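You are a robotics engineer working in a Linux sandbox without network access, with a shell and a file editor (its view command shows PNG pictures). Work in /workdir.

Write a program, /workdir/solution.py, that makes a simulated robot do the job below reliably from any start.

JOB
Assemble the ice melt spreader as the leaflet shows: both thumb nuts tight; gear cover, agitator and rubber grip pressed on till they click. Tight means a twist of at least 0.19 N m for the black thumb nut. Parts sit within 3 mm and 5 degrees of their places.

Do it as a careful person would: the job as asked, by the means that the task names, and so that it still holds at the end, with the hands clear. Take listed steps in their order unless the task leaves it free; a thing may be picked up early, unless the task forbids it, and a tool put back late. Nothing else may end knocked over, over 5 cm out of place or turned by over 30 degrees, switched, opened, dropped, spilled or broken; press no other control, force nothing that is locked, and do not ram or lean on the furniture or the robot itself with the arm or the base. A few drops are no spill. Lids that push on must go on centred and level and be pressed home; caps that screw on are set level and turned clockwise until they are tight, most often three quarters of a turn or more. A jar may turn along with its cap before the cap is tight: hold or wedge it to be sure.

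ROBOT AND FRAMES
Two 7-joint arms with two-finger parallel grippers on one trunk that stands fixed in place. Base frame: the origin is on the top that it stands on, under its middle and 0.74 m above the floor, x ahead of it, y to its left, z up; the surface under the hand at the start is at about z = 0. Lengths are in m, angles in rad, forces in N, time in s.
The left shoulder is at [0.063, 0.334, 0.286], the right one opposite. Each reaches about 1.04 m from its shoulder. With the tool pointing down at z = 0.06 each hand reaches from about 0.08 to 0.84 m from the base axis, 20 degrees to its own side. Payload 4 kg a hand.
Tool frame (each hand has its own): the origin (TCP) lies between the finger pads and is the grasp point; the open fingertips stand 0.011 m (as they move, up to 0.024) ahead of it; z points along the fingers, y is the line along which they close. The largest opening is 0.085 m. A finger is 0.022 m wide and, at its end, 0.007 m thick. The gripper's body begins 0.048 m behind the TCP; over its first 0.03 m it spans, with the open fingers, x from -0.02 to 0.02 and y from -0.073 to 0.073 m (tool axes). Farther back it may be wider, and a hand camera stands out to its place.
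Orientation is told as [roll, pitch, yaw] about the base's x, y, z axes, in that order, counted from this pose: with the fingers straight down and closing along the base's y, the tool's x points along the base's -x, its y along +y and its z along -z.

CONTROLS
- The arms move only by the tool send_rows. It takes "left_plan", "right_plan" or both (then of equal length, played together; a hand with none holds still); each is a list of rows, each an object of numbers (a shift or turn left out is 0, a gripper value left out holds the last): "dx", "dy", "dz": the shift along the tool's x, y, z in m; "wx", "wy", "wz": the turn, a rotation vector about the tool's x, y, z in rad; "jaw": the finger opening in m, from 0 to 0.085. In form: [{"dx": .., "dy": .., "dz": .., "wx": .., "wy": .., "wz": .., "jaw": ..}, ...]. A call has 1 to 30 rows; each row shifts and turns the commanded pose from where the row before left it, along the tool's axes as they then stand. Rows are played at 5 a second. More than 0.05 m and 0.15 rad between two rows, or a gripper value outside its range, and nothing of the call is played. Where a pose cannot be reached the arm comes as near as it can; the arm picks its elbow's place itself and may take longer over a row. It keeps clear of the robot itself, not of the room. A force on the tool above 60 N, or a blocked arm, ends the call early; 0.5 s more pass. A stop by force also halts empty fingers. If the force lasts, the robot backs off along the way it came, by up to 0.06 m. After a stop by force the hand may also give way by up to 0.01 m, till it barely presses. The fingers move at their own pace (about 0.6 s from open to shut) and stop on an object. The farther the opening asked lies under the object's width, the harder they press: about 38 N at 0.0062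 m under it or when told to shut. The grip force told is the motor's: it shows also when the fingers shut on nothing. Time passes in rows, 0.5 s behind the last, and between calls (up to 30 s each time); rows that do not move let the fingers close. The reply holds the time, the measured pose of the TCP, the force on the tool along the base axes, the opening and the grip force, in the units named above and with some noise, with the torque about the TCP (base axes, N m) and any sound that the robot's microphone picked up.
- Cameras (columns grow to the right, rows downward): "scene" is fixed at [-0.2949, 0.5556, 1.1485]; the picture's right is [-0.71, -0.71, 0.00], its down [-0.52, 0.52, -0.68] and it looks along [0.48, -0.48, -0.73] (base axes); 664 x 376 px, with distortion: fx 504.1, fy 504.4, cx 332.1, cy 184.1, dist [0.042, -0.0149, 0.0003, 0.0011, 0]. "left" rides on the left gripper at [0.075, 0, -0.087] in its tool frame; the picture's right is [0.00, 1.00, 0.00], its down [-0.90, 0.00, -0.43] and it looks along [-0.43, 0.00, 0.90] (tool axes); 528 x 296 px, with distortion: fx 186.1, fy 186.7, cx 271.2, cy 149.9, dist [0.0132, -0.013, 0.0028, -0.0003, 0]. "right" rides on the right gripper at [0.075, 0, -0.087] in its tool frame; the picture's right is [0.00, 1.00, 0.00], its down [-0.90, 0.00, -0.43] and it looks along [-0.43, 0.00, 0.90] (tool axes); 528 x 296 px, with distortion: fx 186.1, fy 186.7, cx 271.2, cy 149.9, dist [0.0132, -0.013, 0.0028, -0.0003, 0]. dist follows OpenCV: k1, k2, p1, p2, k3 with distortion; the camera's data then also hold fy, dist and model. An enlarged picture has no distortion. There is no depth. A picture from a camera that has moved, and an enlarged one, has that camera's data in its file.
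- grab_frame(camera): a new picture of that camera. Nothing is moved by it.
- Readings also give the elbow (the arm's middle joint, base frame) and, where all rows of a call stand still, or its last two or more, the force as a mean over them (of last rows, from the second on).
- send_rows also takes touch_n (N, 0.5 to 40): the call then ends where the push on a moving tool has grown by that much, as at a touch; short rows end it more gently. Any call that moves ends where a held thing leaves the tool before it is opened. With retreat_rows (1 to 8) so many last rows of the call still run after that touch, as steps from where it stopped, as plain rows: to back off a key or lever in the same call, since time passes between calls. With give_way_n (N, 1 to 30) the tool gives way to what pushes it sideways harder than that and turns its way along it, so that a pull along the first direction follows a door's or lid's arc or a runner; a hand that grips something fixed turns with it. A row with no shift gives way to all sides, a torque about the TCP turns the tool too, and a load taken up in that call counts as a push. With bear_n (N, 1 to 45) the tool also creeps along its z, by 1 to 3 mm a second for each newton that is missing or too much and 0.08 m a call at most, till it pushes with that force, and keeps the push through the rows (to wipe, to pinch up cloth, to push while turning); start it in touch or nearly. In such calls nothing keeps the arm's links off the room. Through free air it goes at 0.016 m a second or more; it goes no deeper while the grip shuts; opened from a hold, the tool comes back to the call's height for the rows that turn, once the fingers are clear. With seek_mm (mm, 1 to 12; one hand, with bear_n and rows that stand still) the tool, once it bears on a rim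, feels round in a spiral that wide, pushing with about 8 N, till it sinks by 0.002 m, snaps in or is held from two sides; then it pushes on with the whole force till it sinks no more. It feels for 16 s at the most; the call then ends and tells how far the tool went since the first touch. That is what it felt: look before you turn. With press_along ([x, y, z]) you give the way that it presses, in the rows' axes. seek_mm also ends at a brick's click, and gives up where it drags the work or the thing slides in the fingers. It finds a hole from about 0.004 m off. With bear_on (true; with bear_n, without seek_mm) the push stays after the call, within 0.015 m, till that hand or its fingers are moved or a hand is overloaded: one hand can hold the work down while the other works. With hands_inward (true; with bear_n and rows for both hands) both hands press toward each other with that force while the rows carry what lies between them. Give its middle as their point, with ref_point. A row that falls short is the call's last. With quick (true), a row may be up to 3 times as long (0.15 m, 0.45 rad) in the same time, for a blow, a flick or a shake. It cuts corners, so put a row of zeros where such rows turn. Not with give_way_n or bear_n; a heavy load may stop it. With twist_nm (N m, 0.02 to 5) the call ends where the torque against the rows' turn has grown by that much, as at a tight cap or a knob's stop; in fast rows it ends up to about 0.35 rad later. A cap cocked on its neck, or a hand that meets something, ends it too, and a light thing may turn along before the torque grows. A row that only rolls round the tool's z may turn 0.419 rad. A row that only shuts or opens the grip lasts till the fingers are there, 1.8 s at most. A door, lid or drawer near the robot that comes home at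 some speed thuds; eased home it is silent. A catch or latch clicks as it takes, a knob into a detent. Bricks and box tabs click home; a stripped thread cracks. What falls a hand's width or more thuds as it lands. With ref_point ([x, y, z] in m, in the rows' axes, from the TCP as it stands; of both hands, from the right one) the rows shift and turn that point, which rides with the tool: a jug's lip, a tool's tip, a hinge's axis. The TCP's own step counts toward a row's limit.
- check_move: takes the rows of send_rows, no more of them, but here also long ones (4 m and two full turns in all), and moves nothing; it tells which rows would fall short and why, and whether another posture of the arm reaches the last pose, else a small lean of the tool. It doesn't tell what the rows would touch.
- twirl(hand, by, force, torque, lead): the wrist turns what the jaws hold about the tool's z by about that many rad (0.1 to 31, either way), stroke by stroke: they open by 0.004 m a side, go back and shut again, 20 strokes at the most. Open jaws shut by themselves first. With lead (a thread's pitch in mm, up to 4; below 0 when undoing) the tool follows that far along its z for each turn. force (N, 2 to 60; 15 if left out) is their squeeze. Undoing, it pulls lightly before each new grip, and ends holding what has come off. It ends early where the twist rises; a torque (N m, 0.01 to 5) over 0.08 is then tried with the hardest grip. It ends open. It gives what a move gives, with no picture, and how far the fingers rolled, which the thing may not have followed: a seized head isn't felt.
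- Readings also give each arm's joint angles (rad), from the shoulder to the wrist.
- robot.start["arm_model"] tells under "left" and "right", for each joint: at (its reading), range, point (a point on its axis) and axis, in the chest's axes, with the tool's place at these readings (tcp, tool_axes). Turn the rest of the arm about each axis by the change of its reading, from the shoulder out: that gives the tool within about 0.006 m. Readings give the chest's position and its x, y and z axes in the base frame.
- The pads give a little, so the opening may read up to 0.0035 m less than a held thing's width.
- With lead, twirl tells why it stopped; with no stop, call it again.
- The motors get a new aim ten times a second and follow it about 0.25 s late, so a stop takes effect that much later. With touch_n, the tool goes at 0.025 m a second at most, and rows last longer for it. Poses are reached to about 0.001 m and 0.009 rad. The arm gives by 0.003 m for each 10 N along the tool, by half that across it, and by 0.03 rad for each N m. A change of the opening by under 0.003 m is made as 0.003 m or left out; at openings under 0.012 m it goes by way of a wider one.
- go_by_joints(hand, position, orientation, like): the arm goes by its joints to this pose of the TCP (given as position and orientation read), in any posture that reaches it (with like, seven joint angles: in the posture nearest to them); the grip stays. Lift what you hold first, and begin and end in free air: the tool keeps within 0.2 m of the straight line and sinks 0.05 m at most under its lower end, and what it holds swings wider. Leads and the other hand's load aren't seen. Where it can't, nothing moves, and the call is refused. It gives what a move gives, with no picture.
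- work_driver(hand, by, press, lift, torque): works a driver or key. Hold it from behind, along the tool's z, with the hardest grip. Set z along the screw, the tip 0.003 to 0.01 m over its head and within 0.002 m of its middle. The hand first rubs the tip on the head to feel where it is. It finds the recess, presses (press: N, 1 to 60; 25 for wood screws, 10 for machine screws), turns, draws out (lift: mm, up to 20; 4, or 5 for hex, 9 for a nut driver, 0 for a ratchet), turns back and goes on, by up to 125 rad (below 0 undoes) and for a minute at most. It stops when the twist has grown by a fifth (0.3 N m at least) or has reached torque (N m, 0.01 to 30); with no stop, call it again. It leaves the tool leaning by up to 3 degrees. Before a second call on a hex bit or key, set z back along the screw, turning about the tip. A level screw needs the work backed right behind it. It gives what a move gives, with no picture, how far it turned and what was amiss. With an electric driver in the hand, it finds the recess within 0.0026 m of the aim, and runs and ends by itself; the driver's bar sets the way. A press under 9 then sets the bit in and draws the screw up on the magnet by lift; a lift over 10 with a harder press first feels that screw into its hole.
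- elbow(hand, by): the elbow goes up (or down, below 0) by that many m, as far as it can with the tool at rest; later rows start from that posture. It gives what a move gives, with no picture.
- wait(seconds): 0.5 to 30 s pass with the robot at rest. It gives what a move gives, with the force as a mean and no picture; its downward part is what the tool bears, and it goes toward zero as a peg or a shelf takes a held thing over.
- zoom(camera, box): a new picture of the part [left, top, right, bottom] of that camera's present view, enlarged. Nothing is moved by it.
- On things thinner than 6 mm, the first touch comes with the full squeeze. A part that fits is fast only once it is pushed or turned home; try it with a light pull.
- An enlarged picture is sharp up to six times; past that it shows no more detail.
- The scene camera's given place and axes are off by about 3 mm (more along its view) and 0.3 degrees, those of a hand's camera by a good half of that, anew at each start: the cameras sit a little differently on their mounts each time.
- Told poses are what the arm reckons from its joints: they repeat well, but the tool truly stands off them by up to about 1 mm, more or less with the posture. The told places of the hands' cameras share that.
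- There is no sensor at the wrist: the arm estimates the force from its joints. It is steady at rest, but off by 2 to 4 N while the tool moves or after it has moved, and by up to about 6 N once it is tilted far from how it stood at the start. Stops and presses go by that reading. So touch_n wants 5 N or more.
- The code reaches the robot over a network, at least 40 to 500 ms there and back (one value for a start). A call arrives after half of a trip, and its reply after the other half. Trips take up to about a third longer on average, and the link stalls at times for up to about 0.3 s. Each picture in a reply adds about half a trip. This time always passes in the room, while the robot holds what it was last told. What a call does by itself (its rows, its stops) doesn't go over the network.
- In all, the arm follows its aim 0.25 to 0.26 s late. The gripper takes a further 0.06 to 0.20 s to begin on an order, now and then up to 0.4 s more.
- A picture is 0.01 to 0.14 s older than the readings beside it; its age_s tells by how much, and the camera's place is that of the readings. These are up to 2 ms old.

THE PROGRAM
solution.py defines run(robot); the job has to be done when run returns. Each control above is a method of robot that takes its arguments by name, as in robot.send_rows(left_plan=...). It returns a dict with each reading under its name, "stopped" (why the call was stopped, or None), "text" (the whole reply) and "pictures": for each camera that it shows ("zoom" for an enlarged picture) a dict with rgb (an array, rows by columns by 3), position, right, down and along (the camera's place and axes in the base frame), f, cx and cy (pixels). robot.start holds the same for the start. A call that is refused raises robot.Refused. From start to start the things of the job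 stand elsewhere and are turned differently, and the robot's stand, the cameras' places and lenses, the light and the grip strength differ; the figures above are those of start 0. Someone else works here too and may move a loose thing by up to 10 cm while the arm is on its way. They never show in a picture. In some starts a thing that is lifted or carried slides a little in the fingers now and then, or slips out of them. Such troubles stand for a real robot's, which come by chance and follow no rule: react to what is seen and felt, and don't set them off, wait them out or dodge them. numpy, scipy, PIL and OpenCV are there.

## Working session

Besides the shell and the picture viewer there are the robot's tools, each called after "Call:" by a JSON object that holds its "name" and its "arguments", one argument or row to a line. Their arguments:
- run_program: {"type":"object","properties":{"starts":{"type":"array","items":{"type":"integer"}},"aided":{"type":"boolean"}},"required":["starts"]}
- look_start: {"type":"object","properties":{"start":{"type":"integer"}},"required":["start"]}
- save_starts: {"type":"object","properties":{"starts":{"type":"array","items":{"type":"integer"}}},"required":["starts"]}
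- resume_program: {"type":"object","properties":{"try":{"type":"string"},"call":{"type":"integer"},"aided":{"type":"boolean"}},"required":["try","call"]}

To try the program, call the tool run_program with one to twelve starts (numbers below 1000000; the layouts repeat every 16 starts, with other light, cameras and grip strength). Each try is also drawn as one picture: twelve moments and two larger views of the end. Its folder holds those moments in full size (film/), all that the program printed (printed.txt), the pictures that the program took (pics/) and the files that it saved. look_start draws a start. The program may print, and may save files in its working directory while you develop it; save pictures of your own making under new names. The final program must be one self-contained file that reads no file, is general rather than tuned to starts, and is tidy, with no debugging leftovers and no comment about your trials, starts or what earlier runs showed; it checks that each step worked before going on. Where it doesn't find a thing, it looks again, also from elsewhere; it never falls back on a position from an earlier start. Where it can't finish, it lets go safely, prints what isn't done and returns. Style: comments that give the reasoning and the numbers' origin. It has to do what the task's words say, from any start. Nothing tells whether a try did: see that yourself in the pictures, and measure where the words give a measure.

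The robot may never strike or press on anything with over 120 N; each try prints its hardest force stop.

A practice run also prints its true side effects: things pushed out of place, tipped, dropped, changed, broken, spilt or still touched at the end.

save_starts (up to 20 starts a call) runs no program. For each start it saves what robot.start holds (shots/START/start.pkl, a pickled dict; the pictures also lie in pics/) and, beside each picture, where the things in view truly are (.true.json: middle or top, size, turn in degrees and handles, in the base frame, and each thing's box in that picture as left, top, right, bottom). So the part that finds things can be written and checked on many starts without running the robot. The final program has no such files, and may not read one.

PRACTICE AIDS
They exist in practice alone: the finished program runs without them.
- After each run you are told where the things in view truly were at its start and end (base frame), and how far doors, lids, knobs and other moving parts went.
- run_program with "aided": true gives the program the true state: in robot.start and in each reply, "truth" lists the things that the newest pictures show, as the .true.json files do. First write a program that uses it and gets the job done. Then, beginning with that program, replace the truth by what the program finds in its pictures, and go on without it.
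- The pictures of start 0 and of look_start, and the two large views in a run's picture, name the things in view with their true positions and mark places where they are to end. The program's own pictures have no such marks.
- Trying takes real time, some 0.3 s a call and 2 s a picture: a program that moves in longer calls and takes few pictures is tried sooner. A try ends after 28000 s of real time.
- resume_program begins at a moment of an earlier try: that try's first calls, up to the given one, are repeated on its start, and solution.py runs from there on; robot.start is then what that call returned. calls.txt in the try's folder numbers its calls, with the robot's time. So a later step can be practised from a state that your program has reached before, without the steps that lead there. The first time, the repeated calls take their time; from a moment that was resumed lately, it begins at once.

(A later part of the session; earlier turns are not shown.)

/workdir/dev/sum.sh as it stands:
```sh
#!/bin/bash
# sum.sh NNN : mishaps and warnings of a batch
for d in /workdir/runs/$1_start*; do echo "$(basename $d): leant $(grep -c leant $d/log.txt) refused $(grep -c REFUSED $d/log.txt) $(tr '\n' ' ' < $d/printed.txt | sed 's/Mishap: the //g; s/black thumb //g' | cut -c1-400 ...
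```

```bash
cd /workdir && dev/sum.sh 100 | cut -c1-200; sed -n '/== gear crank/,$p' runs/100_start390/log.txt | grep -v '^  File\|^    \|Traceback\|^$' | cut -c1-170 | head -120
```

```text
100_start384: leant 0 refused 1 The spreader is assembled. 
100_start385: leant 0 refused 0 The spreader is assembled. 
100_start386: leant 0 refused 0 nut is not where it was. The spreader is assembled. 
100_start387: leant 0 refused 0 The spreader is assembled. 
100_start388: leant 0 refused 0 gear crank has slipped out. gear cover has slipped out. gear cover is not where it was. spinner disc is turned. flow disc is turned. The spreader is assembled. 
100_start389: leant 0 refused 0 The spreader is assembled. 
100_start390: leant 0 refused 0 right hand met something: stopped in row 12 (right hand): the force on the tool changed by as much as was asked; the commanded pose now lies on the row's line, as far a
100_start391: leant 0 refused 0 The spreader is assembled. 
100_start392: leant 0 refused 0 spinner disc is not where it was. The spreader is assembled. 
100_start393: leant 0 refused 0 spreader body is not where it was. flow disc is turned. The spreader is assembled. 
100_start394: leant 0 refused 0 The spreader is assembled. 
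100_start395: leant 0 refused 0 gear cover is not where it was. rubber grip has slipped out. The spreader is assembled. 
== gear crank: right, tilt 15 cost 1.7
  [88] t131 r go_by_joints  p 601.4 -19.0 143.2 F -2 -0 -2 Tz -0.13 w 85.2  
  [89] t133 r send_rows  p 601.6 -19.4 143.2 F -2 0 -1 Tz -0.08 w 32.4  
n44 gear crank s0.94 d -2.6 0.4 0.3 r 0.1 1.2 -0.1
  [92] t138 r send_rows {'touch_n': 8} p 599.8 -19.1 88.5 F -0 -0 -0 Tz 0.05 w 32.4  
n45 gear crank s0.91 d -0.0 -0.1 0.4 r -0.1 0.0 -0.0
  [94] t141 r send_rows {'touch_n': 8} p 600.0 -19.2 54.3 F -1 -0 0 Tz 0.02 w 32.4  
n46 gear crank s0.84 d -0.0 -0.1 0.1 r 0.1 0.1 0.0
  [96] t143 r send_rows  p 600.0 -19.2 54.4 F -1 -0 0 Tz 0.00 w 14.0  
width 14.0 of 14.5
n47 gripped s0.78 d 0.1 -0.2 -0.1 r -0.0 0.1 -0.1
  [99] t146 r send_rows  p 599.7 -19.4 74.3 F -1 -1 -4 Tz -0.17 w 14.0  
  [100] t147 r send_rows  p 599.7 -19.9 143.7 F 1 1 -3 Tz 0.01 w 14.0  
  [101] t151 l go_by_joints  p 296.9 318.3 388.6 F 1 -2 2 Tz 0.05 w 85.2  
  [102] t155 l go_by_joints  p 112.1 328.9 491.5 F 2 -2 1 Tz 0.09 w 85.2  
  [103] t158 r go_by_joints  p 298.9 277.1 211.5 F 1 -0 -3 Tz 0.14 w 14.0  
n48 hold s0.83 d 0.2 -0.1 -0.8 r 0.2 0.3 -0.1
n49 body s0.78 d -1.0 -1.1 -0.4 r -0.0 0.3 -0.1
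  [108] t163 r send_rows {'touch_n': 8} p 278.5 306.7 205.9 F 0 -1 -2 Tz 0.07 w 14.0  
  [109] t166 r send_rows {'touch_n': 8} p 279.0 306.8 162.9 F -1 0 -3 Tz 0.05 w 14.0 stopped in row 12 (right hand): TOUCH 
<run_path>.Trouble: the right hand met something: stopped in row 12 (right hand): the force on the tool changed by as much as was asked; the commanded pose now lies on th
  [111] t169 r send_rows  p 278.3 307.1 203.0 F -0 0 -3 Tz 0.03 w 14.0  
  [112] t170 r send_rows  p 277.6 306.7 243.0 F 0 0 -2 Tz -0.08 w 14.0  
  [113] t172 r send_rows  p 277.7 306.7 262.3 F 0 1 -3 Tz -0.02 w 14.0  
  [114] t173 r send_rows  p 277.9 306.8 300.0 F 0 1 -3 Tz 0.04 w 14.0  {'right hand out of reach, approached as far as the arm can': 'row 2 (row 2: joint 4 at its end (1 
  [115] t176 l go_by_joints  p 98.3 365.9 491.0 F 1 -1 -0 Tz 0.17 w 85.2  
  [116] t178 r go_by_joints  p 297.5 275.4 211.5 F 0 -0 -2 Tz -0.02 w 14.0  
n50 hold s0.77 d 0.3 -0.6 1.2 r 0.1 -2.2 -0.6
n51 body s0.78 d 0.1 0.1 -0.3 r -0.1 0.2 -0.0
  [121] t184 r send_rows {'touch_n': 8} p 278.3 307.1 204.9 F 0 1 -2 Tz 0.04 w 14.0  
  [122] t187 r send_rows {'touch_n': 8} p 277.9 307.4 162.3 F 1 0 -1 Tz -0.06 w 14.0 stopped in row 12 (right hand): TOUCH 
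<run_path>.Trouble: the right hand met something: stopped in row 12 (right hand): the force on the tool changed by as much as was asked; the commanded pose now lies on th
  [124] t189 r send_rows  p 278.2 307.0 202.4 F 0 -0 -4 Tz -0.02 w 14.0  
  [125] t191 r send_rows  p 277.9 306.6 242.5 F -1 2 -3 Tz -0.07 w 14.0  
  [126] t194 r go_by_joints  p 335.8 127.4 193.5 F -0 0 -2 Tz 0.02 w 14.0  
  [127] t197 r go_by_joints  p 267.4 -98.0 141.6 F 0 -0 -2 Tz 0.10 w 14.0  
n52 hold s0.83 d -0.3 -0.8 4.4 r 0.2 -4.6 -0.7
  [130] t203 r send_rows {'touch_n': 8} p 267.4 -98.5 67.5 F 1 1 -1 Tz -0.02 w 14.0  
  [131] t206 r send_rows {'touch_n': 6} p 267.0 -98.5 53.9 F -0 -1 1 Tz 0.03 w 14.0 stopped in row 12 (right hand): TOUCH 
  [132] t207 r send_rows  p 267.0 -98.5 53.8 F -0 -1 0 Tz 0.05 w 30.0  
  [133] t209 r send_rows  p 267.8 -98.5 143.7 F 1 0 -2 Tz -0.04 w 30.0  
== gear crank: right, tilt 11 cost 2.9
  [134] t210 r go_by_joints  p 267.8 -97.1 143.0 F -1 -1 0 Tz -0.10 w 30.0  
  [135] t211 r send_rows  p 267.8 -97.1 142.9 F -1 -1 0 Tz -0.10 w 33.2  
n53 gear crank s0.92 d -0.2 -0.3 1.6 r 0.2 -0.4 -0.0
  [138] t216 r send_rows {'touch_n': 8} p 268.5 -97.2 89.2 F -0 0 -0 Tz 0.10 w 33.2  
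n54 gear crank s0.84 d 0.1 0.1 0.2 r 0.3 0.4 0.0
  [140] t219 r send_rows {'touch_n': 8} p 268.5 -97.0 53.9 F -0 0 1 Tz 0.07 w 33.2  
n55 gear crank s0.82 d 0.6 0.6 1.0 r 0.0 -0.4 -0.0
  [142] t221 r send_rows  p 268.5 -97.0 53.8 F -0 0 0 Tz 0.02 w 14.0  
width 14.0 of 14.5
n56 gripped s0.80 d 0.1 -0.4 -0.1 r 0.0 0.0 -0.3
  [145] t224 r send_rows  p 268.5 -97.5 73.5 F -0 -0 -5 Tz 0.07 w 14.0  
  [146] t225 r send_rows  p 268.3 -96.9 144.4 F -1 -1 -3 Tz 0.09 w 14.0  
  [147] t228 l go_by_joints  p 111.3 341.7 491.1 F -1 -2 0 Tz 0.13 w 85.2  
  [148] t230 l go_by_joints  p 110.8 314.7 491.2 F 1 -1 -0 Tz 0.13 w 85.2  
  [149] t233 r go_by_joints  p 356.7 159.8 185.6 F 0 -1 -3 Tz -0.04 w 14.0  
  [150] t236 r go_by_joints  p 298.4 337.2 210.1 F -0 -2 -2 Tz 0.08 w 14.0  
n57 hold s0.86 d 0.2 0.1 -0.6 r 0.5 0.2 0.1
n58 body s0.75 d 0.3 0.2 -0.3 r -0.0 0.1 -0.1
  [155] t241 r send_rows {'touch_n': 8} p 279.4 306.6 204.5 F -0 1 -2 Tz -0.01 w 14.0  
  [156] t244 r send_rows {'touch_n': 8} p 280.1 306.6 161.9 F 0 0 -1 Tz -0.03 w 14.0 stopped in row 12 (right hand): TOUCH 
<run_path>.Trouble: the right hand met something: stopped in row 12 (right hand): the force on the tool changed by as much as was asked; the commanded pose now lies on th
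  [158] t247 r send_rows  p 279.6 306.7 202.5 F 0 -0 -3 Tz 0.02 w 14.0  
  [159] t248 r send_rows  p 279.6 306.6 242.6 F 1 -2 -4 Tz 0.11 w 14.0  
  [160] t250 r send_rows  p 279.8 307.0 262.8 F 1 0 -4 Tz -0.03 w 14.0  
  [161] t251 r send_rows  p 280.3 306.0 300.2 F 0 1 -3 Tz -0.07 w 14.0  {'right hand out of reach, approached as far as the arm can': 'row 2 (row 2: joint 4 at its end (1
  [162] t257 l go_by_joints  p 84.8 283.7 491.5 F 1 -1 0 Tz 0.12 w 85.2  
  [163] t260 l go_by_joints  p 45.0 280.0 491.7 F 0 -3 2 Tz -0.09 w 85.2  
  [164] t263 l go_by_joints  p 130.7 168.6 889.6 F 3 -1 2 Tz -0.40 w 85.2  
  [165] t266 l go_by_joints  p -1.6 363.4 1237.0 F 5 2 2 Tz -0.21 w 85.2  
  [166] t268 l go_by_joints  p 411.7 424.4 791.7 F 4 -1 0 Tz 0.40 w 85.2  
  [167] t271 l go_by_joints  p 143.7 472.3 315.3 F 1 -2 1 Tz 0.09 w 85.2  
  [168] t273 l go_by_joints  p 97.6 365.7 491.5 F 1 1 -0 Tz 0.05 w 85.2  
  [169] t276 r go_by_joints  p 298.4 276.7 210.0 F 0 1 -1 Tz 0.00 w 14.0  
n59 hold s0.79 d 0.2 -0.6 2.0 r 0.1 -2.5 -0.5
n60 body s0.79 d -0.2 -0.2 -0.2 r -0.1 0.2 0.0
  [174] t281 r send_rows {'touch_n': 8} p 278.1 307.1 203.7 F 0 -0 -3 Tz 0.00 w 14.0  
  [175] t284 r send_rows {'touch_n': 8} p 278.4 307.1 162.0 F 1 -1 -0 Tz 0.05 w 14.0 stopped in row 11 (right hand): TOUCH 
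<run_path>.Trouble: the right hand met something: stopped in row 11 (right hand): the force on the tool changed by as much as was asked; the commanded pose now lies on th
  [177] t286 r send_rows  p 278.1 306.9 201.8 F -0 0 -3 Tz -0.04 w 14.0  
  [178] t288 r send_rows  p 278.0 307.5 241.7 F -0 -1 -3 Tz 0.04 w 14.0  
  [179] t291 r go_by_joints  p 334.5 125.7 190.3 F -0 0 -2 Tz 0.12 w 14.0  
  [180] t294 r go_by_joints  p 267.1 -98.1 141.0 F 1 1 -2 Tz -0.05 w 14.0  
n61 hold s0.79 d -0.1 -0.6 3.1 r 0.3 -3.3 -0.4
  [183] t300 r send_rows {'touch_n': 8} p 267.3 -98.7 66.7 F -0 1 -0 Tz 0.00 w 14.0  
  [184] t303 r send_rows {'touch_n': 6} p 267.5 -98.1 53.3 F 0 -0 -1 Tz 0.05 w 14.0 stopped in row 12 (right hand): TOUCH 
  [185] t305 r send_rows  p 267.5 -98.1 53.3 F 0 -1 -1 Tz 0.07 w 30.0  
  [186] t306 r send_rows  p 268.0 -98.1 144.4 F 1 -0 -2 Tz 0.05 w 30.0  
== gear crank: right, tilt 11 cost 6.7
  [187] t337 r go_by_joints  p 268.0 -96.3 142.5 F -0 1 -1 Tz 0.01 w 30.0  
  [188] t338 r send_rows  p 268.1 -96.3 142.4 F -0 0 -1 Tz -0.01 w 33.2  
n62 gear crank s0.89 d -1.1 -1.1 1.1 r 0.2 -0.1 -0.0
  [191] t343 r send_rows {'touch_n': 8} p 267.4 -97.8 87.9 F 1 0 1 Tz 0.08 w 33.2  
n63 gear crank s0.86 d 0.1 0.2 0.5 r 0.1 -0.1 0.0
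  [193] t346 r send_rows {'touch_n': 8} p 267.3 -98.0 53.2 F 1 -0 0 Tz 0.07 w 33.2  
n64 gear crank s0.77 d 0.3 0.4 0.8 r 0.1 -0.3 -0.1
  [195] t348 r send_rows  p 267.3 -98.0 53.3 F 1 -0 0 Tz 0.01 w 14.0  
width 14.0 of 14.5
n65 gripped s0.81 d 0.2 -0.2 0.0 r -0.1 -0.1 -0.1
  [198] t351 r send_rows  p 267.7 -98.4 72.5 F 0 -0 -3 Tz -0.05 w 14.0  
  [199] t352 r send_rows  p 267.4 -97.7 143.2 F -0 0 -2 Tz 0.08 w 14.0  
  [200] t355 l go_by_joints  p 111.0 342.4 491.5 F 1 -1 0 Tz 0.18 w 85.2  
  [201] t357 l go_by_joints  p 110.2 314.8 491.6 F 1 -0 0 Tz 0.09 w 85.2  
  [202] t360 r go_by_joints  p 356.2 159.0 184.9 F -1 -2 -3 Tz 0.07 w 14.0  
  [203] t363 r go_by_joints  p 298.7 336.7 209.4 F 2 -1 -2 Tz -0.03 w 14.0  
n66 hold s0.85 d 0.1 0.1 0.0 r 0.3 -0.1 0.1
n67 body s0.76 d -0.1 -0.1 -0.4 r -0.1 0.1 -0.1
  [208] t368 r send_rows {'touch_n': 8} p 278.2 307.0 203.9 F 1 0 -2 Tz 0.12 w 14.0  
  [209] t371 r send_rows {'touch_n': 8} p 278.3 307.1 161.3 F 1 0 -3 Tz 0.02 w 14.0 stopped in row 11 (right hand): TOUCH 
<run_path>.Trouble: the right hand met something: stopped in row 11 (right hand): the force on the tool changed by as much as was asked; the commanded pose now lies on th
  [211] t374 r send_rows  p 278.3 307.1 202.6 F 1 -1 -5 Tz 0.08 w 14.0  
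  [212] t375 r send_rows  p 278.3 306.9 242.7 F 0 -1 -3 Tz -0.07 w 14.0  
  [213] t377 r send_rows  p 278.8 306.8 261.7 F -1 -0 -3 Tz -0.01 w 14.0  
  [214] t378 r send_rows  p 278.8 306.2 303.0 F -1 0 -2 Tz 0.02 w 14.0  {'right hand out of reach, approached as far as the arm can': 'row 2 (row 2: joint 4 at its end (1
  [215] t382 l go_by_joints  p 84.3 283.5 491.7 F 2 -2 0 Tz 0.13 w 85.2  
  [216] t384 l go_by_joints  p 45.5 279.9 491.4 F 1 -2 1 Tz -0.14 w 85.2  
  [217] t387 l go_by_joints  p 169.6 193.8 889.8 F 5 0 3 Tz -0.51 w 85.2  
  [218] t390 l go_by_joints  p -9.3 328.1 1237.1 F 7 2 2 Tz -0.04 w 85.2  
  [219] t392 r go_by_joints  p 299.8 335.4 209.6 F 0 0 -2 Tz 0.00 w 14.0  
```

```bash
cd /workdir && ls runs/100_start390 | head -20; ls runs/100_start390/film; sed -n 1,40p dev/show.py; sed -n '/== gear spindle/,/== gear crank/p' runs/100_start390/log.txt | grep -v '^  \[' | cut -c1-150; python3 dev/show.py runs/100_start390 3 0.6 48 49 51 58
```

```text
calls.txt
film
film.png
log.txt
n1.pkl
n10.pkl
n11.pkl
n12.pkl
n13.pkl
n14.pkl
n15.pkl
n16.pkl
n17.pkl
n18.pkl
n19.pkl
n2.pkl
n20.pkl
n21.pkl
n22.pkl
n23.pkl
00_0s.png
01_18s.png
02_54s.png
03_90s.png
04_114s.png
05_151s.png
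06_216s.png
07_271s.png
08_355s.png
09_454s.png
10_656s.png
11_734s.png
# show.py rundir cols scale n1[:view] n2 ... : draws the fits noted in a run
import pickle,glob,sys,os
for _f in sorted(glob.glob('/workdir/src/[a-y]_*.py')): exec(compile(open(_f).read(),_f,'exec'))
def unpack(p):
    if isinstance(p,list): return Group([(unpack(m),T) for m,T in p])
    s=Shape(); s.__dict__.update(p); s.tags=[None]*len(s.points); return s
def load_note(d,n):
    N=pickle.load(open(f'{d}/n{n}.pkl','rb')); V=[]
    for v in N['views']:
        T=v['pose']; pic=dict(right=T[:3,0],down=T[:3,1],along=T[:3,2],position=T[:3,3],rgb=cv2.imdecode(v['rgb'],1),f=v['f'],cx=v['centre'][0]+.5,cy=v['centre'][1]+.5)
        V.append(View(pic,T,[(unpack(s),t) for s,t in v['screens']]))
    N['views']=V; N['shape']=unpack(N['shape']); N['others']=[(unpack(s),t) for s,t in N['others']]
    return N
def draw(v,items,others=(),k=1,g=0.7,label=''):
    im=cv2.resize((255*(v.rgb[:,:,::-1]/255.)**g).astype(np.uint8),(int(528*k),int(296*k)),interpolation=cv2.INTER_CUBIC if k>=1 else cv2.INTER_AREA)
    kk=k*528/v.size[0]
    for sh,T in items:
        p,px,n=v.edges(sh,T,others)
        if len(p)==0: continue
        off,st=v.nearest_edges(px,n,2.5)
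        for q,o,s in zip(px,off,st):
            good=s>EDGE_FLOOR and abs(o)<max(1,0.5*MM/v.pixel(T[:3,3]))
            cv2.circle(im,tuple(np.round(((q+0.5)*kk-0.5)*16).astype(int)),int(16*0.55*k**0.5),(0,255,0) if good else (0,0,255),-1,cv2.LINE_AA,4)
    cv2.putText(im,label,(3,12),0,0.42,(0,255,255),1)
    return im
def sheet(ims,cols,out='/tmp/a.png'):
    ims=list(ims)
    while len(ims)%cols: ims.append(ims[0]*0)
    cv2.imwrite(out,np.vstack([np.hstack(ims[i:i+cols]) for i in range(0,len(ims),cols)]))
def rundir(a):
    return a if '/' in a else sorted(glob.glob('/workdir/runs/*_start'+a))[-1]
if __name__=='__main__' and len(sys.argv)>4:
    d=rundir(sys.argv[1]); ims=[]
    for a in sys.argv[4:]:
        n,_,i=a.partition(':'); N=load_note(d,n)
        for v in ([N['views'][int(i)]] if i else N['views']):
            ims.append(draw(v,[] if os.environ.get('RAW') else [(N['shape'],N['T'])],N['others'],float(sys.argv[3]),label=f"n{n} {N['label']}"))
    sheet(ims,int(sys.argv[2]))
== gear spindle: left, tilt 0 cost 0.5
n35 gear spindle s0.93 d -0.6 -1.7 1.0 r 0.2 0.1 -0.0
n36 gear spindle s0.91 d -0.3 0.3 0.8 r -0.1 -0.1 0.0
n37 gear spindle s0.97 d -0.4 0.5 2.0 r -0.1 -0.1 0.1
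width 8.0 of 8.0
n38 gripped s0.96 d -0.2 -0.1 -0.0 r 0.0 -0.0 0.0
n39 hold s0.96 d 0.1 -0.1 -0.2 r 0.1 -0.0 -0.1
n40 body s0.73 d -0.8 -0.3 0.3 r 0.0 -0.0 0.1
n41 body s0.74 d -0.0 -0.0 0.2 r 0.0 -0.0 -0.0
  10 free h 5.0 off -0.0 0.0 rot 0.3 0.0 0.1
seat h -0.9 off -0.5 -0.1 rot 0.3 0.0 0.1
n42 body s0.67 d 0.0 0.3 0.4 r 0.0 -0.1 0.1
n43 check s0.99 d -0.2 -0.4 1.4 r 0.1 0.1 0.0
checked 0.2 0.4 1.4 rot -0.1 -0.1 0.0
== gear crank: right, tilt 15 cost 1.7
```

View /workdir/runs/100_start390/film.png

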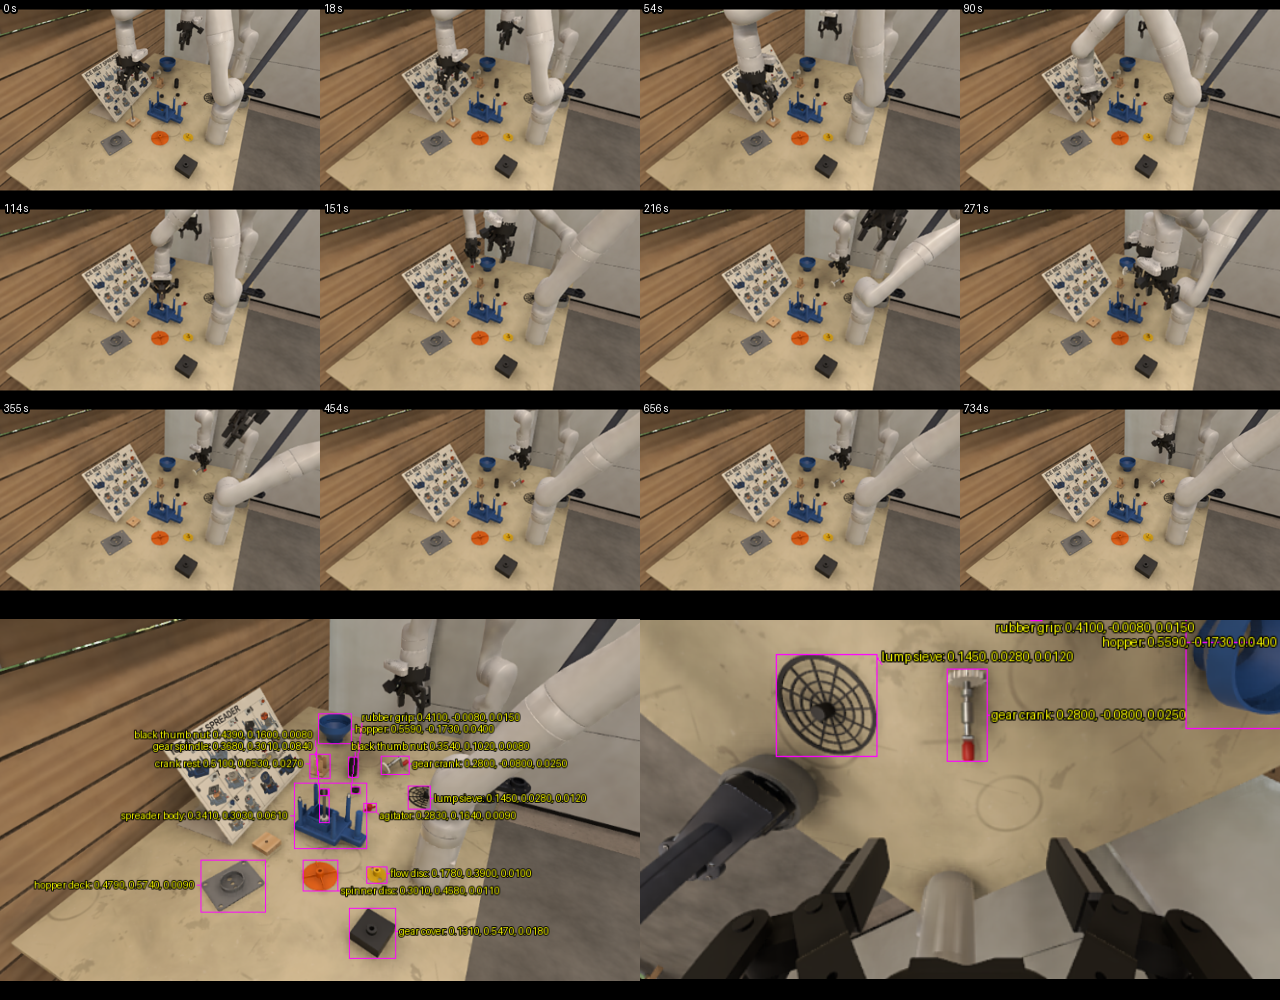

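```bash
cd /workdir && sed -n '1,/== gear spindle/p' runs/100_start390/log.txt | grep -v '^  \[' | cut -c1-150 | grep -i -A2 "body" | head -30; sed -n 68,382p src/g_search.py
```

```text
n3 find spreader body s0.51 d 0.0 0.0 0.0 r 0.0 0.0 0.0
  body 0.51 379 340 62 yaw -92
n4 find hopper deck s0.95 d 0.0 0.0 0.0 r 0.0 0.0 0.0
  deck 0.95 480 575 9 yaw 66
--
n17 find spreader body s0.68 d 0.0 0.0 0.0 r 0.0 0.0 0.0
  body 0.68 343 301 58 yaw -4
  flip lead -0.04 343 301 58 yaw -4
n18 find gear crank s0.86 d 0.0 0.0 0.0 r 0.0 0.0 0.0

    def __init__(self, robot):
        self.robot, self.room = robot, Room()
        self.hands = [Hand(robot, name, self.room) for name in ('left', 'right')]
        self.hands[0].other, self.hands[1].other = self.hands[::-1]
        self.body, self.parts = Body('spreader body', body_shape(), 'blue', 360), part_list()
        self.holder = Loose('spindle holder', holder_shape(), 'wood', 90)
        self.rest = Loose('crank rest', rest_shape(), 'wood', 360)
        # The leaflet is seen from afar only, so it gets a wide margin.
        self.leaflet = Thing('spreader leaflet', leaflet_shape(), 20 * MM)
        self.trunk = Thing('trunk', trunk_shape(), 10 * MM)
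        self.trunk.pose = np.eye(4)
        self.room.things += [self.body, *self.parts, self.holder, self.rest, self.leaflet, self.trunk]

    def mounted(self):
        return [part for part in self.parts if part.fitted is not None]

    def assembly(self, without=None):
        return Group([(self.body.shape, np.eye(4))] + [(p.shape, p.fitted) for p in self.mounted() if p is not without])

    def set_body(self, T):
        self.body.pose = T
        for part in self.mounted():
            part.pose = T @ part.fitted

    def known(self):
        astray = self.mounted() if self.body.lost else []
        return [thing for thing in self.room.things
                if thing.pose is not None and not thing.lost and thing not in astray]

    def around(self, thing, point):
        """The other things that may hide what lies at this point."""
        return [(other.shape, other.pose) for other in self.known()
                if other is not thing and norm(other.centre() - point) < other.radius + 0.15]

    def top(self, grow=0.0):
        """Points on the table's top, which is 1.3 m wide and 0.86 m deep, before and beside the leaflet."""
        xs, ys = np.arange(-0.68 - grow, 0.05 + grow, 0.03), np.arange(-0.6 - grow, 0.61 + grow, 0.03)
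        return apply(self.leaflet.pose, [(x, y, 0) for x in xs for y in ys if x < -0.1 or abs(y) > 0.23])

    def find_leaflet(self):
        """The leaflet is the one tall thing on the table and stands at its far edge, before the wall."""
        shape = self.leaflet.shape
        face = MM * np.array([(-95 + 143 * s, y, 3 + 261 * s)
                              for s in np.linspace(0.05, 0.95, 12) for y in range(-195, 196, 26)])
        # It may stand anywhere ahead within the arms' reach, roughly facing the robot.
        guesses = [turn(z=angle * DEG) @ shift(x, y) for angle in range(-72, 73, 4)
                   for x in np.arange(0.3, 0.9, 0.125) for y in np.arange(-0.5, 0.51, 0.125)]
        for attempt in range(3):
            views = [hand.look() for hand in self.hands]
            views.append(View(self.hands[0].call('grab_frame', camera='scene')['pictures']['scene']))
            found = []
            for _, T in sweep(views, shape, guesses, grid(0.09, 0.015), 0.015, keep=15):
                spins = [spun(T, angle * DEG, T[:3, 3]) for angle in range(-2, 3)]
                score, T = sweep(views, shape, spins, grid(0.016, 0.004), 0.004)[0]
                # Planks and table edges also make long lines, but only print has edges in all directions.
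                busy = [0.0]
                for view in views:
                    x, y = np.round(view.project(apply(T, face)[view.clear(apply(T, face))])).astype(int).T
                    busy += list(view.slopes(0.015 / view.pixel(T[:3, 3]))[:, y, x].min(0))
                found.append((score * min(1, np.percentile(busy, 30) / 0.035), T))
            score, T = max(found, key=FIRST)
            say(f'leaflet {score:.2f}', against(self.leaflet, T))  # DEV
            if score > 0.36 - 0.03 * attempt:
                self.leaflet.pose, self.room.wall = T, T @ shift(0.12)
                return
            # Up and toward its own shoulder a hand meets nothing, and it sees more of the table.
            for hand in self.hands:
                hand.move(shift(*0.06 * (unit((hand.arm.shoulder - hand.tool[:3, 3]) * (1, 1, 0)) + UP)) @ hand.aim)
        raise Trouble('the leaflet is not to be seen')

    def missing(self):
        """The things that are to be looked for, the largest first: they may hold or mimic smaller ones."""
        return sorted([thing for thing in self.room.things if thing.lost], key=lambda thing: -thing.radius)

    def right_way_round(self, thing, shape, views, T, others):
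        """Of the pose T and its look-alike, the one that the pictures so far have favoured in sum."""
        twin = thing.twin(T)
        if twin is not None:
            twin = locate(views, shape, twin, thing.freedom(), thing.fit_frame, 4 * MM, (0.0,), others)[1]
            thing.lead += support(views, shape, T, others)[0] - support(views, shape, twin, others)[0]
            say(f'  flip lead {thing.lead:.2f}', against(thing, T))  # DEV
        T, thing.lead = twin if thing.lead < 0 else T, abs(thing.lead)
        return T

    def confirm(self, hand, thing, guesses):
        """Tries the guesses on an enlarged picture, and takes the thing as found if one of them fits."""
        shape = self.assembly() if thing is self.body else thing.shape
        others = self.around(thing, thing.centre(guesses[0]))
        if hand.camera(hand.tool, hand.width).clear(apply(guesses[0], thing.outline), others).mean() < 0.5:
            return
        views = [hand.look(np.vstack([apply(T, shape.outline()) for T in guesses]), 10 * MM)]
        found = sweep(views, shape, guesses, grid(12 * MM, 2 * MM), 2 * MM, others, 5)
        share, T = best_fit(views, shape, [T for _, T in found], thing.freedom(), thing.fit_frame, others, 4 * MM)
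        # The fit may have caught on edges next to the right ones, so its surroundings are tried too.
        if 0.4 < share < 0.85:
            spins = np.arange(-6, 7) * 1.5 * MM / thing.radius
            share, T = locate(views, shape, T, thing.freedom(), thing.fit_frame, 9 * MM, spins, others)
        note('find ' + thing.name, share, T, T, views, shape, others)  # DEV
        (say if share > 0.55 else log)(f'  {thing.name.split()[-1]} {share:.2f}', against(thing, T))  # DEV
        if share > thing.plain:
            thing.lost, thing.fallen, thing.lead = False, False, 0.0
            thing.pose = self.right_way_round(thing, shape, views, T, others)
            if thing is self.body:
                self.set_body(thing.pose)

    def on_table(self, view, spot, reach=0.7):
        """Whether a spot in the view is on the table, near enough to be judged, and not on the leaflet."""
        return (cv2.pointPolygonTest(hull(self.top()[:, :2]), spot[:2], True) > -0.1 and norm(spot - view.eye) < reach
                and view.clear(spot[None], [(self.leaflet.shape, self.leaflet.pose)])[0])

    def scan(self, hand):
        """Looks for the missing things where the hand's camera shows patches of their colours."""
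        hand.calibrate()
        view = hand.look()
        note('scan', 0, np.eye(4), np.eye(4), [view], Shape(), [])  # DEV
        seen = {colour: patches(mask) for colour, mask in colour_masks(view, self.top()).items() if colour != 'table'}
        if self.body.lost and self.mounted():
            # The parts on it hide its colour, so it is looked for by its edges, around where it stood.
            spins = [spun(self.body.pose, angle, self.body.centre()) for angle in np.arange(60) * 6 * DEG]
            found = sweep([view], self.assembly(), spins, grid(0.12, 6 * MM), 6 * MM)
            self.confirm(hand, self.body, [T for _, T in found])
        for thing in [thing for thing in self.missing() if not thing.fallen]:
            taken = [hull(view.project(apply(other.pose, other.outline))) for other in self.known()
                     if (other is not self.rest or thing.colour != 'red') and view.clear(other.centre()[None])[0]]
            free = [patch for patch in seen[thing.colour]
                    if all(cv2.pointPolygonTest(outline, centroid(patch), False) < 0 for outline in taken)]
            options = []
            for found in filter(None, (placings(view, patch, thing, thing.rests()) for patch in free)):
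                # A small mark tells nothing of the heading, so all poses that do fairly well are kept.
                least = max(0.4, (found[0][0] - 0.12) * (thing.mark() is thing.outline))
                if found[0][0] > least and self.on_table(view, apply(found[0][1], thing.mark()).mean(0)):
                    options.append((found[0][0], [T for overlap, T in found if overlap > least]))
            for _, guesses in sorted(options, key=FIRST, reverse=True)[:3]:
                if thing.lost:
                    self.confirm(hand, thing, guesses)
        # The spindle's steel mirrors the table, so it is looked for in its holder.
        if self.parts[0].lost and not self.holder.lost and view.clear(self.holder.centre()[None])[0]:
            guesses = [self.holder.pose @ upright(0, 0, angle * DEG, 5 * MM) for angle in range(0, 30, 5)]
            self.confirm(hand, self.parts[0], guesses)
        for part in [thing for thing in self.missing() if thing.fallen][:1]:
            self.scan_for_fallen(view, part)

    # -- parts that may lie any way up

    def unexplained(self, view, part):
        """The patches of a part's colour that no known thing accounts for; all things have some grey."""
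        mask = colour_masks(view, self.top())[part.colour]
        alike = [(other.shape, other.pose) for other in self.known()
                 if part.colour in ('plain', 'mesh') or getattr(other, 'colour', part.colour) == part.colour]
        for solid in (apply(T, solid) for shape, T in alike + view.screens[:1] for solid in shape.solids()):
            if apply(inv(view.pose), solid)[:, 2].min() > 5 * MM:
                outline = np.int32(hull(view.project(solid)))
                cv2.fillConvexPoly(mask, outline, 0)
                cv2.polylines(mask, [outline], True, 0, 1 + int(5 * MM * view.f / view.eye[2]))
        return patches(mask)

    def under(self, view, patch, others):
        """The height of the first thing that the line of sight through the patch meets."""
        ray = np.linspace(view.eye, view.on_level(centroid(patch), 0)[0], 200)
        return max([0.0] + [z for shape, T in others for z in ray[shape.distance(apply(inv(T), ray)) == 0, 2]])

    def look_around(self, part, rim, border):
        """Close pictures, from two sides, of a fallen part whose patch has this rim."""
        spot, options, views = rim.mean(0), [], []
        points = np.vstack([rim, spot + grid(border, border / 2)])
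        # Under the shelf the hand has to keep back from the spot.
        for hand, yaw, height, back in itertools.product(self.hands, np.arange(8) * np.pi / 4, (0.05, 0.11, 0.17),
                                                         (0, 0.06, 0.12)):
            T = upright(*(spot - back * self.room.wall[:3, 0])[:2], yaw, spot[2] + 2 * part.radius + height) @ DOWN
            q, camera = hand.arm.solve(T, 0.2), hand.camera(T, hand.width)
            if q is not None and hand.clearance(q, hand.width, avoid=hand.other.shoulder) > 0.02:
                hidden = 1 - camera.clear(points, self.around(part, spot)).mean()
                options.append((height + 2 * back + hidden, hand, T, q, camera.eye))

        def cost(option):
            plain, hand, _, q, eye = option
            alike = sum(max(0.7 - norm(unit(eye - spot) - unit(view.eye - spot)), 0) for view in views)
            return plain + alike + 0.03 * norm(q - hand.q)

        for _ in range(min(4, len(options))):
            options.sort(key=cost)
            _, hand, T, _, _ = options.pop(0)
            with contextlib.suppress(Trouble):
                if len(views) < 2:
                    hand.travel(T)
                    hand.calibrate()
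                    views.append(hand.look(rim, border))
        return views

    def fit_fallen(self, part, views, spot):
        """The pose, any way up, that fits the part best to the patch at this spot, if there is a patch."""
        others, guesses, whole = self.around(part, spot), [], part.mark() is part.outline
        for view in views:
            pixel, strange = view.project(spot), self.unexplained(view, part)
            for patch in sorted(strange, key=lambda patch: cv2.pointPolygonTest(patch, pixel, True))[-1:]:
                levels = {0.0, self.under(view, patch, others)}
                rests = [raised(rest, z) for rest in part.tumbles() for z in levels]
                guesses.append(placings(view, patch, part, rests))
        if not guesses:
            return None
        guesses = max(guesses, key=lambda found: found[0][0])
        # The less of it shows its colour, the farther off may a guess be.
        shifts = grid(8 * MM + whole * part.radius * (1 - guesses[0][0]), 2.5 * MM)
        guesses = [T for _, T in guesses[:600 if whole else None]]
        fits = [T for _, T in sweep(views, part.shape, guesses, shifts, 2.5 * MM, others, 20)]
        # A fit may catch on a highlight beside the right edge, so each is also tried tipped a little.
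        tips, shifts = grid(8 * DEG, 4 * DEG, np.eye(3)), grid(4.5 * MM, 1.5 * MM, np.eye(3))
        for keep in (8, 3, 1):
            for T in list(fits):
                tipped = [nudge(T, (0, 0, 0, *tip), part.fit_frame(T)) for tip in tips]
                near = sweep(views, part.shape, tipped, shifts, 1.5 * MM, others, 2)
                fits += [refine(views, part.shape, T, ANY_WAY, part.fit_frame(T), others, 4 * MM) for _, T in near]
            fits = sorted(fits, key=lambda T: evidence(views, part.shape, T, others), reverse=True)[:keep]
        return fits[0]

    def grounded(self, part, T, others):
        """The fitted pose, set on the table unless another thing props the part. A fit errs by up to 7 mm in
        height; one that floats or sinks farther, or lies within another thing, is no pose at all."""
        low, bulk = apply(T, part.corners)[:, 2].min(), apply(T, part.bulk)
        gaps = np.min([bulk[:, 2] + 1] + [shape.distance(apply(inv(place), bulk)) for shape, place in others], axis=0)
        error = min(low, 0) if gaps.min() < 4 * MM else low
        return raised(T, -error) if abs(error) < 7 * MM and np.mean(gaps == 0) < 0.15 else None

    def scan_for_fallen(self, view, part):
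        """Tries the patches near where the part fell. Chance has many poses to choose from, so a fit has to
        hold in two pictures."""
        spots, posts = [], (self.trunk, *(hand.column for hand in self.hands))
        for patch in self.unexplained(view, part):
            rim = view.on_level(patch[:, 0], 0.015 + self.under(view, patch, self.around(part, part.centre())))
            size = cdist(rim, rim).max()
            # The robot's own feet are grey and a little wider than their models.
            if any(post.shape.distance(apply(inv(post.pose), rim)).mean() < 25 * MM for post in posts):
                continue
            if 12 * MM < size < 3.5 * part.radius and self.on_table(view, rim.mean(0), 1.5 * view.eye[2]):
                spots.append((norm(rim.mean(0) - part.centre()), rim, max(2 * part.radius - size, 0) + 15 * MM))
        for _, rim, border in sorted(spots, key=FIRST)[:3]:
            views, others = self.look_around(part, rim, border), self.around(part, rim.mean(0))
            T = self.fit_fallen(part, views, rim.mean(0))
            if T is None:
                continue
            # The camera's place errs by up to a millimetre from posture to posture.
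            play = (MM, MM, MM, 0, 0, 0)
            shares = [best_fit([close], part.shape, [T], play, part.fit_frame, others)[0] for close in views]
            note('fallen ' + part.name, min(shares), T, shift(*rim.mean(0)), views, part.shape, others)  # DEV
            say(f'  shares {f1(shares, 1, 2)} lean {lean(T) / DEG:.0f} roll {roll(T) / DEG:.0f} low {apply(T, part.corners)[:, 2].min() / MM:.1f} at {f1(part.centre(T), n=0)}')  # DEV
            T = self.grounded(part, T if part.period else T @ turn(z=-roll(T)), others)
            if T is not None and min(shares) > part.plain - 0.12:
                usual = shift(*(part.centre(T) - part.centre(part.lying(T))) * (1, 1, 0)) @ part.lying(T)
                part.fallen = part.tipped(T) > 8 * DEG or norm(part.centre(usual) - part.centre(T)) > 3 * MM
                if not part.fallen:
                    T = refine(views, part.shape, usual, part.freedom(), part.fit_frame(usual), others)
                part.pose, part.lost, part.lead = T, False, 0.0
                return

    # -- searching

    def covered(self, hand, T, points):
        """Which points the hand's camera would see well, with the tool at T."""
        camera = hand.camera(T, hand.width, hand.load())
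        near = np.linalg.norm((points - camera.eye)[:, :2], axis=1) < 0.8 * camera.eye[2]
        return near & camera.inside(camera.project(points), 25) & camera.clear(points)

    def search(self, wanted, near):
        """Looks from place to place till the wanted things are found, first around the point near."""
        points = self.top()
        interest = 1 / (1 + (np.linalg.norm(points - near, axis=1) / (0.15 if len(wanted) < 3 else 0.6)) ** 2)

        def wanting():
            return any(thing.lost for thing in wanted)

        # A hand that is high enough looks from where it is first. What has been seen keeps a quarter of its interest.
        for hand in self.hands:
            seen = self.covered(hand, hand.tool, points)
            if interest[seen].sum() > 0.1 * interest.sum() and hand.tool[2, 3] > 0.2 and wanting():
                self.scan(hand)
                interest[seen] *= 0.25
        places = []
        # The lookouts are 0.3 m up, just above the leaflet, and cover all that the arms reach.
        for hand, spot, yaw in itertools.product(self.hands, grid(0.6, 0.12) + (0.39, 0, 0.3), (0, 90, 180, 270)):
            T = shift(*spot) @ turn(z=yaw * DEG) @ DOWN
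            q = hand.arm.solve(T, 0.3) if wanting() else None
            if q is not None and hand.clearance(q, hand.width, load=hand.cargo()) > 0.04:
                places.append((hand, T, q, self.covered(hand, T, points)))
        for _ in range(10):
            if not places or not wanting():
                break
            # A hand that holds a part is left at rest if the other one can do as well.
            worth = [interest[seen].sum() / (4 + norm(q - hand.q) + strain(hand, q) + 6 * bool(hand.held))
                     for hand, _, q, seen in places]
            hand, T, _, seen = places.pop(int(np.argmax(worth)))
            try:
                hand.travel(T)
            except Trouble:
                continue
            log('lookout', hand.name, f1(T[:3, 3], n=0), f'{heading(T @ DOWN) / DEG:.0f}')  # DEV
            self.scan(hand)
            interest[seen] *= 0.25

    def find(self, things):
        """Makes sure that these things are found. If one stays missing, it may have been knocked over, or
        another may have been taken for it."""
        for thing, doubt in itertools.product(things, (False, True)):
            if thing.lost:
                near = apply(self.leaflet.pose, (-0.35, 0, 0)) if thing.pose is None else thing.centre()
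                for other in self.parts if doubt else []:
                    other.lost |= other.fitted is None and all(hand.held is not other for hand in self.hands)
                if doubt and thing in self.parts and thing.pose is not None:
                    thing.fall()
                # The spindle is found by its holder, and the crank's rest may have been moved along with it.
                self.holder.lost |= thing is self.parts[0]
                self.rest.lost |= thing is self.parts[1]
                self.search([thing], near * (1, 1, 0))
            if thing.lost and doubt:
                raise Trouble(f'the {thing.name} is not to be found')
```

View /tmp/a.png

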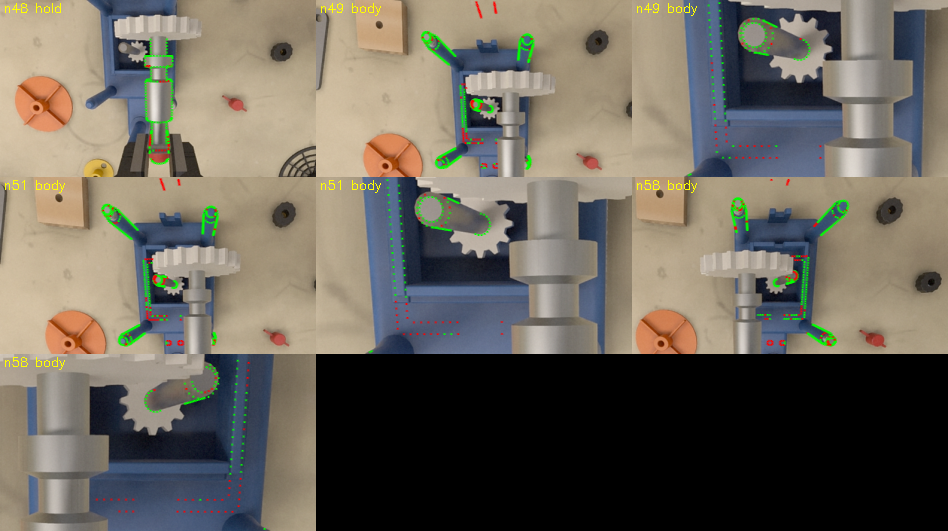

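```bash
cd /workdir && grep -n "def twin" -B3 -A5 src/f_table.py; sed -n '/^class Body/,/^class Part/p' src/f_table.py; sed -n '/^def body_shape/,/^def /p' src/b_parts.py; for f in runs/0[5-9]*/log.txt runs/100*/log.txt; do grep -A1 -E '^  body 0' $f | grep flip | awk '{printf "%s ", $3}'; done 2>/dev/null; echo; python3 dev/show.py runs/100_start390 2 1.0 3 17 40:0 41:2; sed -n '/^def support/,/^def placings/p' src/c_vision.py
```

```text
87-        """How far the fingers are opened to take it; within the assembly there is little room."""
88-        return min(grasp.width + (18 if self.fitted is None else 9) * MM, WIDE)
89-
90:    def twin(self, T):
91-        """Another pose in which it looks much like it does at T, if there is one."""
92-        return None
93-
94-
95-class Body(Loose):
96-    placed = False      # whether it has been pushed to a better stand, or needs none
97-    plain = 0.68        # it has many edges, so chance matches fewer of them
98-
99:    def twin(self, T):
100-        return T @ turn(z=np.pi)
101-
102-    def grasps(self):
103-        """It can be pushed over the table by the gearbox's flat sides."""
104-        width = 68 * MM
--
281-        return [flat_place(range(-8, 22, 4), [0], heights, (0, 1, 0), 68), round_place(27, 36, 22),
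282-                flat_place([7.2], [-18, -14, -10, 10, 14, 18], heights, (1, 0, 0), 72.4)]
283-
284:    def twin(self, T):
285-        return nudge(T, (0, 0, 0, 0, 0, np.pi), T @ shift(*self.middle))
286-
287-
288-class Nut(Part):
289-    """The wrist can turn it only if the fingers stand along its axis."""
--
384-    def lying(self, T):
385-        return upright(*T[:2, 3], bearing(T), 14.5 * MM) @ turn(y=90 * DEG)
386-
387:    def twin(self, T):
388-        return nudge(T, (0, 0, 0, np.pi, 0, 0), T @ shift(*self.middle))
389-
390-    def asides(self, guide):
391-        """Its mouth is far from the fingers. Its place is known to 1 mm between them, but only to 3 mm
392-        along x, which is the way it swivels and the way the camera looks."""
class Body(Loose):
    placed = False      # whether it has been pushed to a better stand, or needs none
    plain = 0.68        # it has many edges, so chance matches fewer of them

    def twin(self, T):
        return T @ turn(z=np.pi)

    def grasps(self):
        """It can be pushed over the table by the gearbox's flat sides."""
        width = 68 * MM
        return [Grasp(shift(x * MM) @ turn(z=yaw) @ pinch(tilt, width, 38), width, abs(tilt) / 15 + abs(x) / 20, False)
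                for x in (-6, 0, 6) for yaw in (0, np.pi) for tilt in (0, 12, -12, 24, -24)]


class Part(Loose):
def body_shape():
    s = Shape(2.5).box(-63, 71, -49, 49, 1, 21).box(-123, -63, -18, 18, 1, 21)
    for at in POSTS:
        s.tube(5.8, 50, 110, at).tube(6.5, 21, 50, at, wall=False).ring(5.8, 110, at)
        if at in STUDS:
            s.tube(4, 110, 121, at).ring(4, 120.8, at).ring(3.1, 122, at)
        else:
            s.tube(3.8, 110, 116.5, at).ring(3.8, 116.4, at)
    s.tube(8.8, 30, 109, GRIP_POST).ring(7, 111.3, GRIP_POST)
    # The gearbox's walls and the fork, each with a notch for the crank's axle.
    for y in (-1, 1):
        s.box(-26, 40, 27 * y, 31 * y, 21, 56).box(35.5, 40, 4.5 * y, 31 * y, 21, 56)
        s.box(65.3, 70.4, 4.5 * y, 10 * y, 21, 56).loop(65.3, 70.4, 4.6 * y, 10 * y, 56)
        s.line((35.4, 7 * y, 55.8), (35.4, 26 * y, 55.8)).line((39.8, 7 * y, 55.8), (39.8, 30 * y, 55.8))
        s.line((-22, 27 * y, 55.8), (35, 27 * y, 55.8)).line((-26, 31 * y, 55.4), (39, 31 * y, 55.4))
    s.box(-26, -22.5, -31, 31, 21, 56).box(35.5, 40, -5, 5, 21, 46).box(65.3, 70.4, -5, 5, 21, 46)
    s.line((-22.5, -26, 55.8), (-22.5, 26, 55.8)).line((-26.2, -30, 55.8), (-26.2, 30, 55.8))
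    return s.tube(7.8, 21, 35, hole=4.6, wall=False).ring(7.8, 35).ring(5.3, 35)


def spindle_shape(faces=(19,)):
0.15 0.24 0.20 0.21 0.17 0.13 0.14 0.19 0.28 0.17 0.13 0.18 0.27 0.15 0.18 0.16 0.21 0.19 0.20 0.14 0.17 0.16 0.20 -0.17 0.17 0.18 0.17 0.11 -0.15 0.21 0.15 0.16 0.19 -0.17 0.15 0.19 0.16 0.14 0.16 0.19 0.17 0.16 0.16 0.18 0.14 0.16 -0.14 0.20 0.19 0.11 0.18 0.11 0.16 0.21 0.20 0.12 0.16 0.18 0.18 0.08 0.14 0.19 0.15 0.15 0.17 0.29 0.14 0.22 0.23 0.15 0.15 0.15 0.21 0.15 0.16 0.18 0.17 0.07 0.15 0.15 0.19 0.17 0.13 0.17 -0.16 0.18 0.14 0.22 0.20 0.10 -0.04 0.18 0.20 -0.18 0.27 0.12 -0.15 
def support(views, shape, T, others=()):
    """The share of the shape's visible edge points that have an edge right on them, and their number."""
    good = total = 0
    for view in views:
        _, _, offset, weight = matches(view, shape, T, 1.0 * MM, others)
        good += np.sum((weight > 0) & (np.abs(offset) < max(1.0, 0.5 * MM / view.pixel(T[:3, 3]))))
        total += len(offset)
    return good / max(total, 1), total


def evidence(views, shape, T, others=()):
    """The edge points seen, less those missed. Unlike the share, it favours the pose that explains more."""
    share, count = support(views, shape, T, others)
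    return (2 * share - 1.1) * count


def sweep(views, shape, guesses, shifts, step, others=(), keep=3):
    """The best few poses, with their scores, among all guesses tried with all shifts (spaced by step)."""
    found = []
    for T in guesses:
        score, count = np.zeros(len(shifts)), 0
        for view in views:
            points, _, normals = view.edges(shape, T, others)
            few = slice(None, None, 1 + len(points) // 250)
            points, normals = apply(T, points[few]), normals[few]
            way = np.round(np.arctan2(normals[:, 1], normals[:, 0]) / (np.pi / 8)).astype(int) % 8
            pixels = np.round(view.project(points[None] + shifts[:, None])).astype(int)
            pixels = np.clip(pixels, 0, view.size - 1)
            score += view.slopes(0.5 * step / view.pixel(T[:3, 3]))[way, pixels[..., 1], pixels[..., 0]].sum(1)
            count += len(points)
        found.append((score.max() / (count + 20), shift(*shifts[score.argmax()]) @ T))
    return sorted(found, key=FIRST, reverse=True)[:keep]


def best_fit(views, shape, guesses, freedom, frame, others, reach=2 * MM):
    """The best of the guesses once refined, as (share of edges seen, pose). frame gives a pose's pivot."""
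    found = []
    for guess in guesses:
        T = refine(views, shape, guess, freedom, frame(guess), others, reach)
        share, count = support(views, shape, T, others)
        found.append((share * count / (count + 5), T))
    return max(found, key=FIRST)


def locate(views, shape, T, freedom, frame, radius, spins=(0.0,), others=()):
    """The best fit within radius of T, turned by about one of the spins."""
    step = max(radius / 8, 1.5 * MM)
    guesses = [spun(T, angle, frame(T)[:3, 3]) for angle in spins]
    found = sweep(views, shape, guesses, grid(radius, step), step, others, 2)
    return best_fit(views, shape, [T] + [guess for _, guess in found], freedom, frame, others, max(step, 2 * MM))


def grid(radius, step, axes=np.eye(3)[:2]):
    """Shifts along the axes, spaced by step, within radius."""
    ticks = np.arange(-int(radius / step), int(radius / step) + 1) * step
    shifts = np.array(list(itertools.product(ticks, repeat=len(axes)))) @ np.array(axes)
    return shifts[np.linalg.norm(shifts, axis=1) <= radius * 1.001]
```

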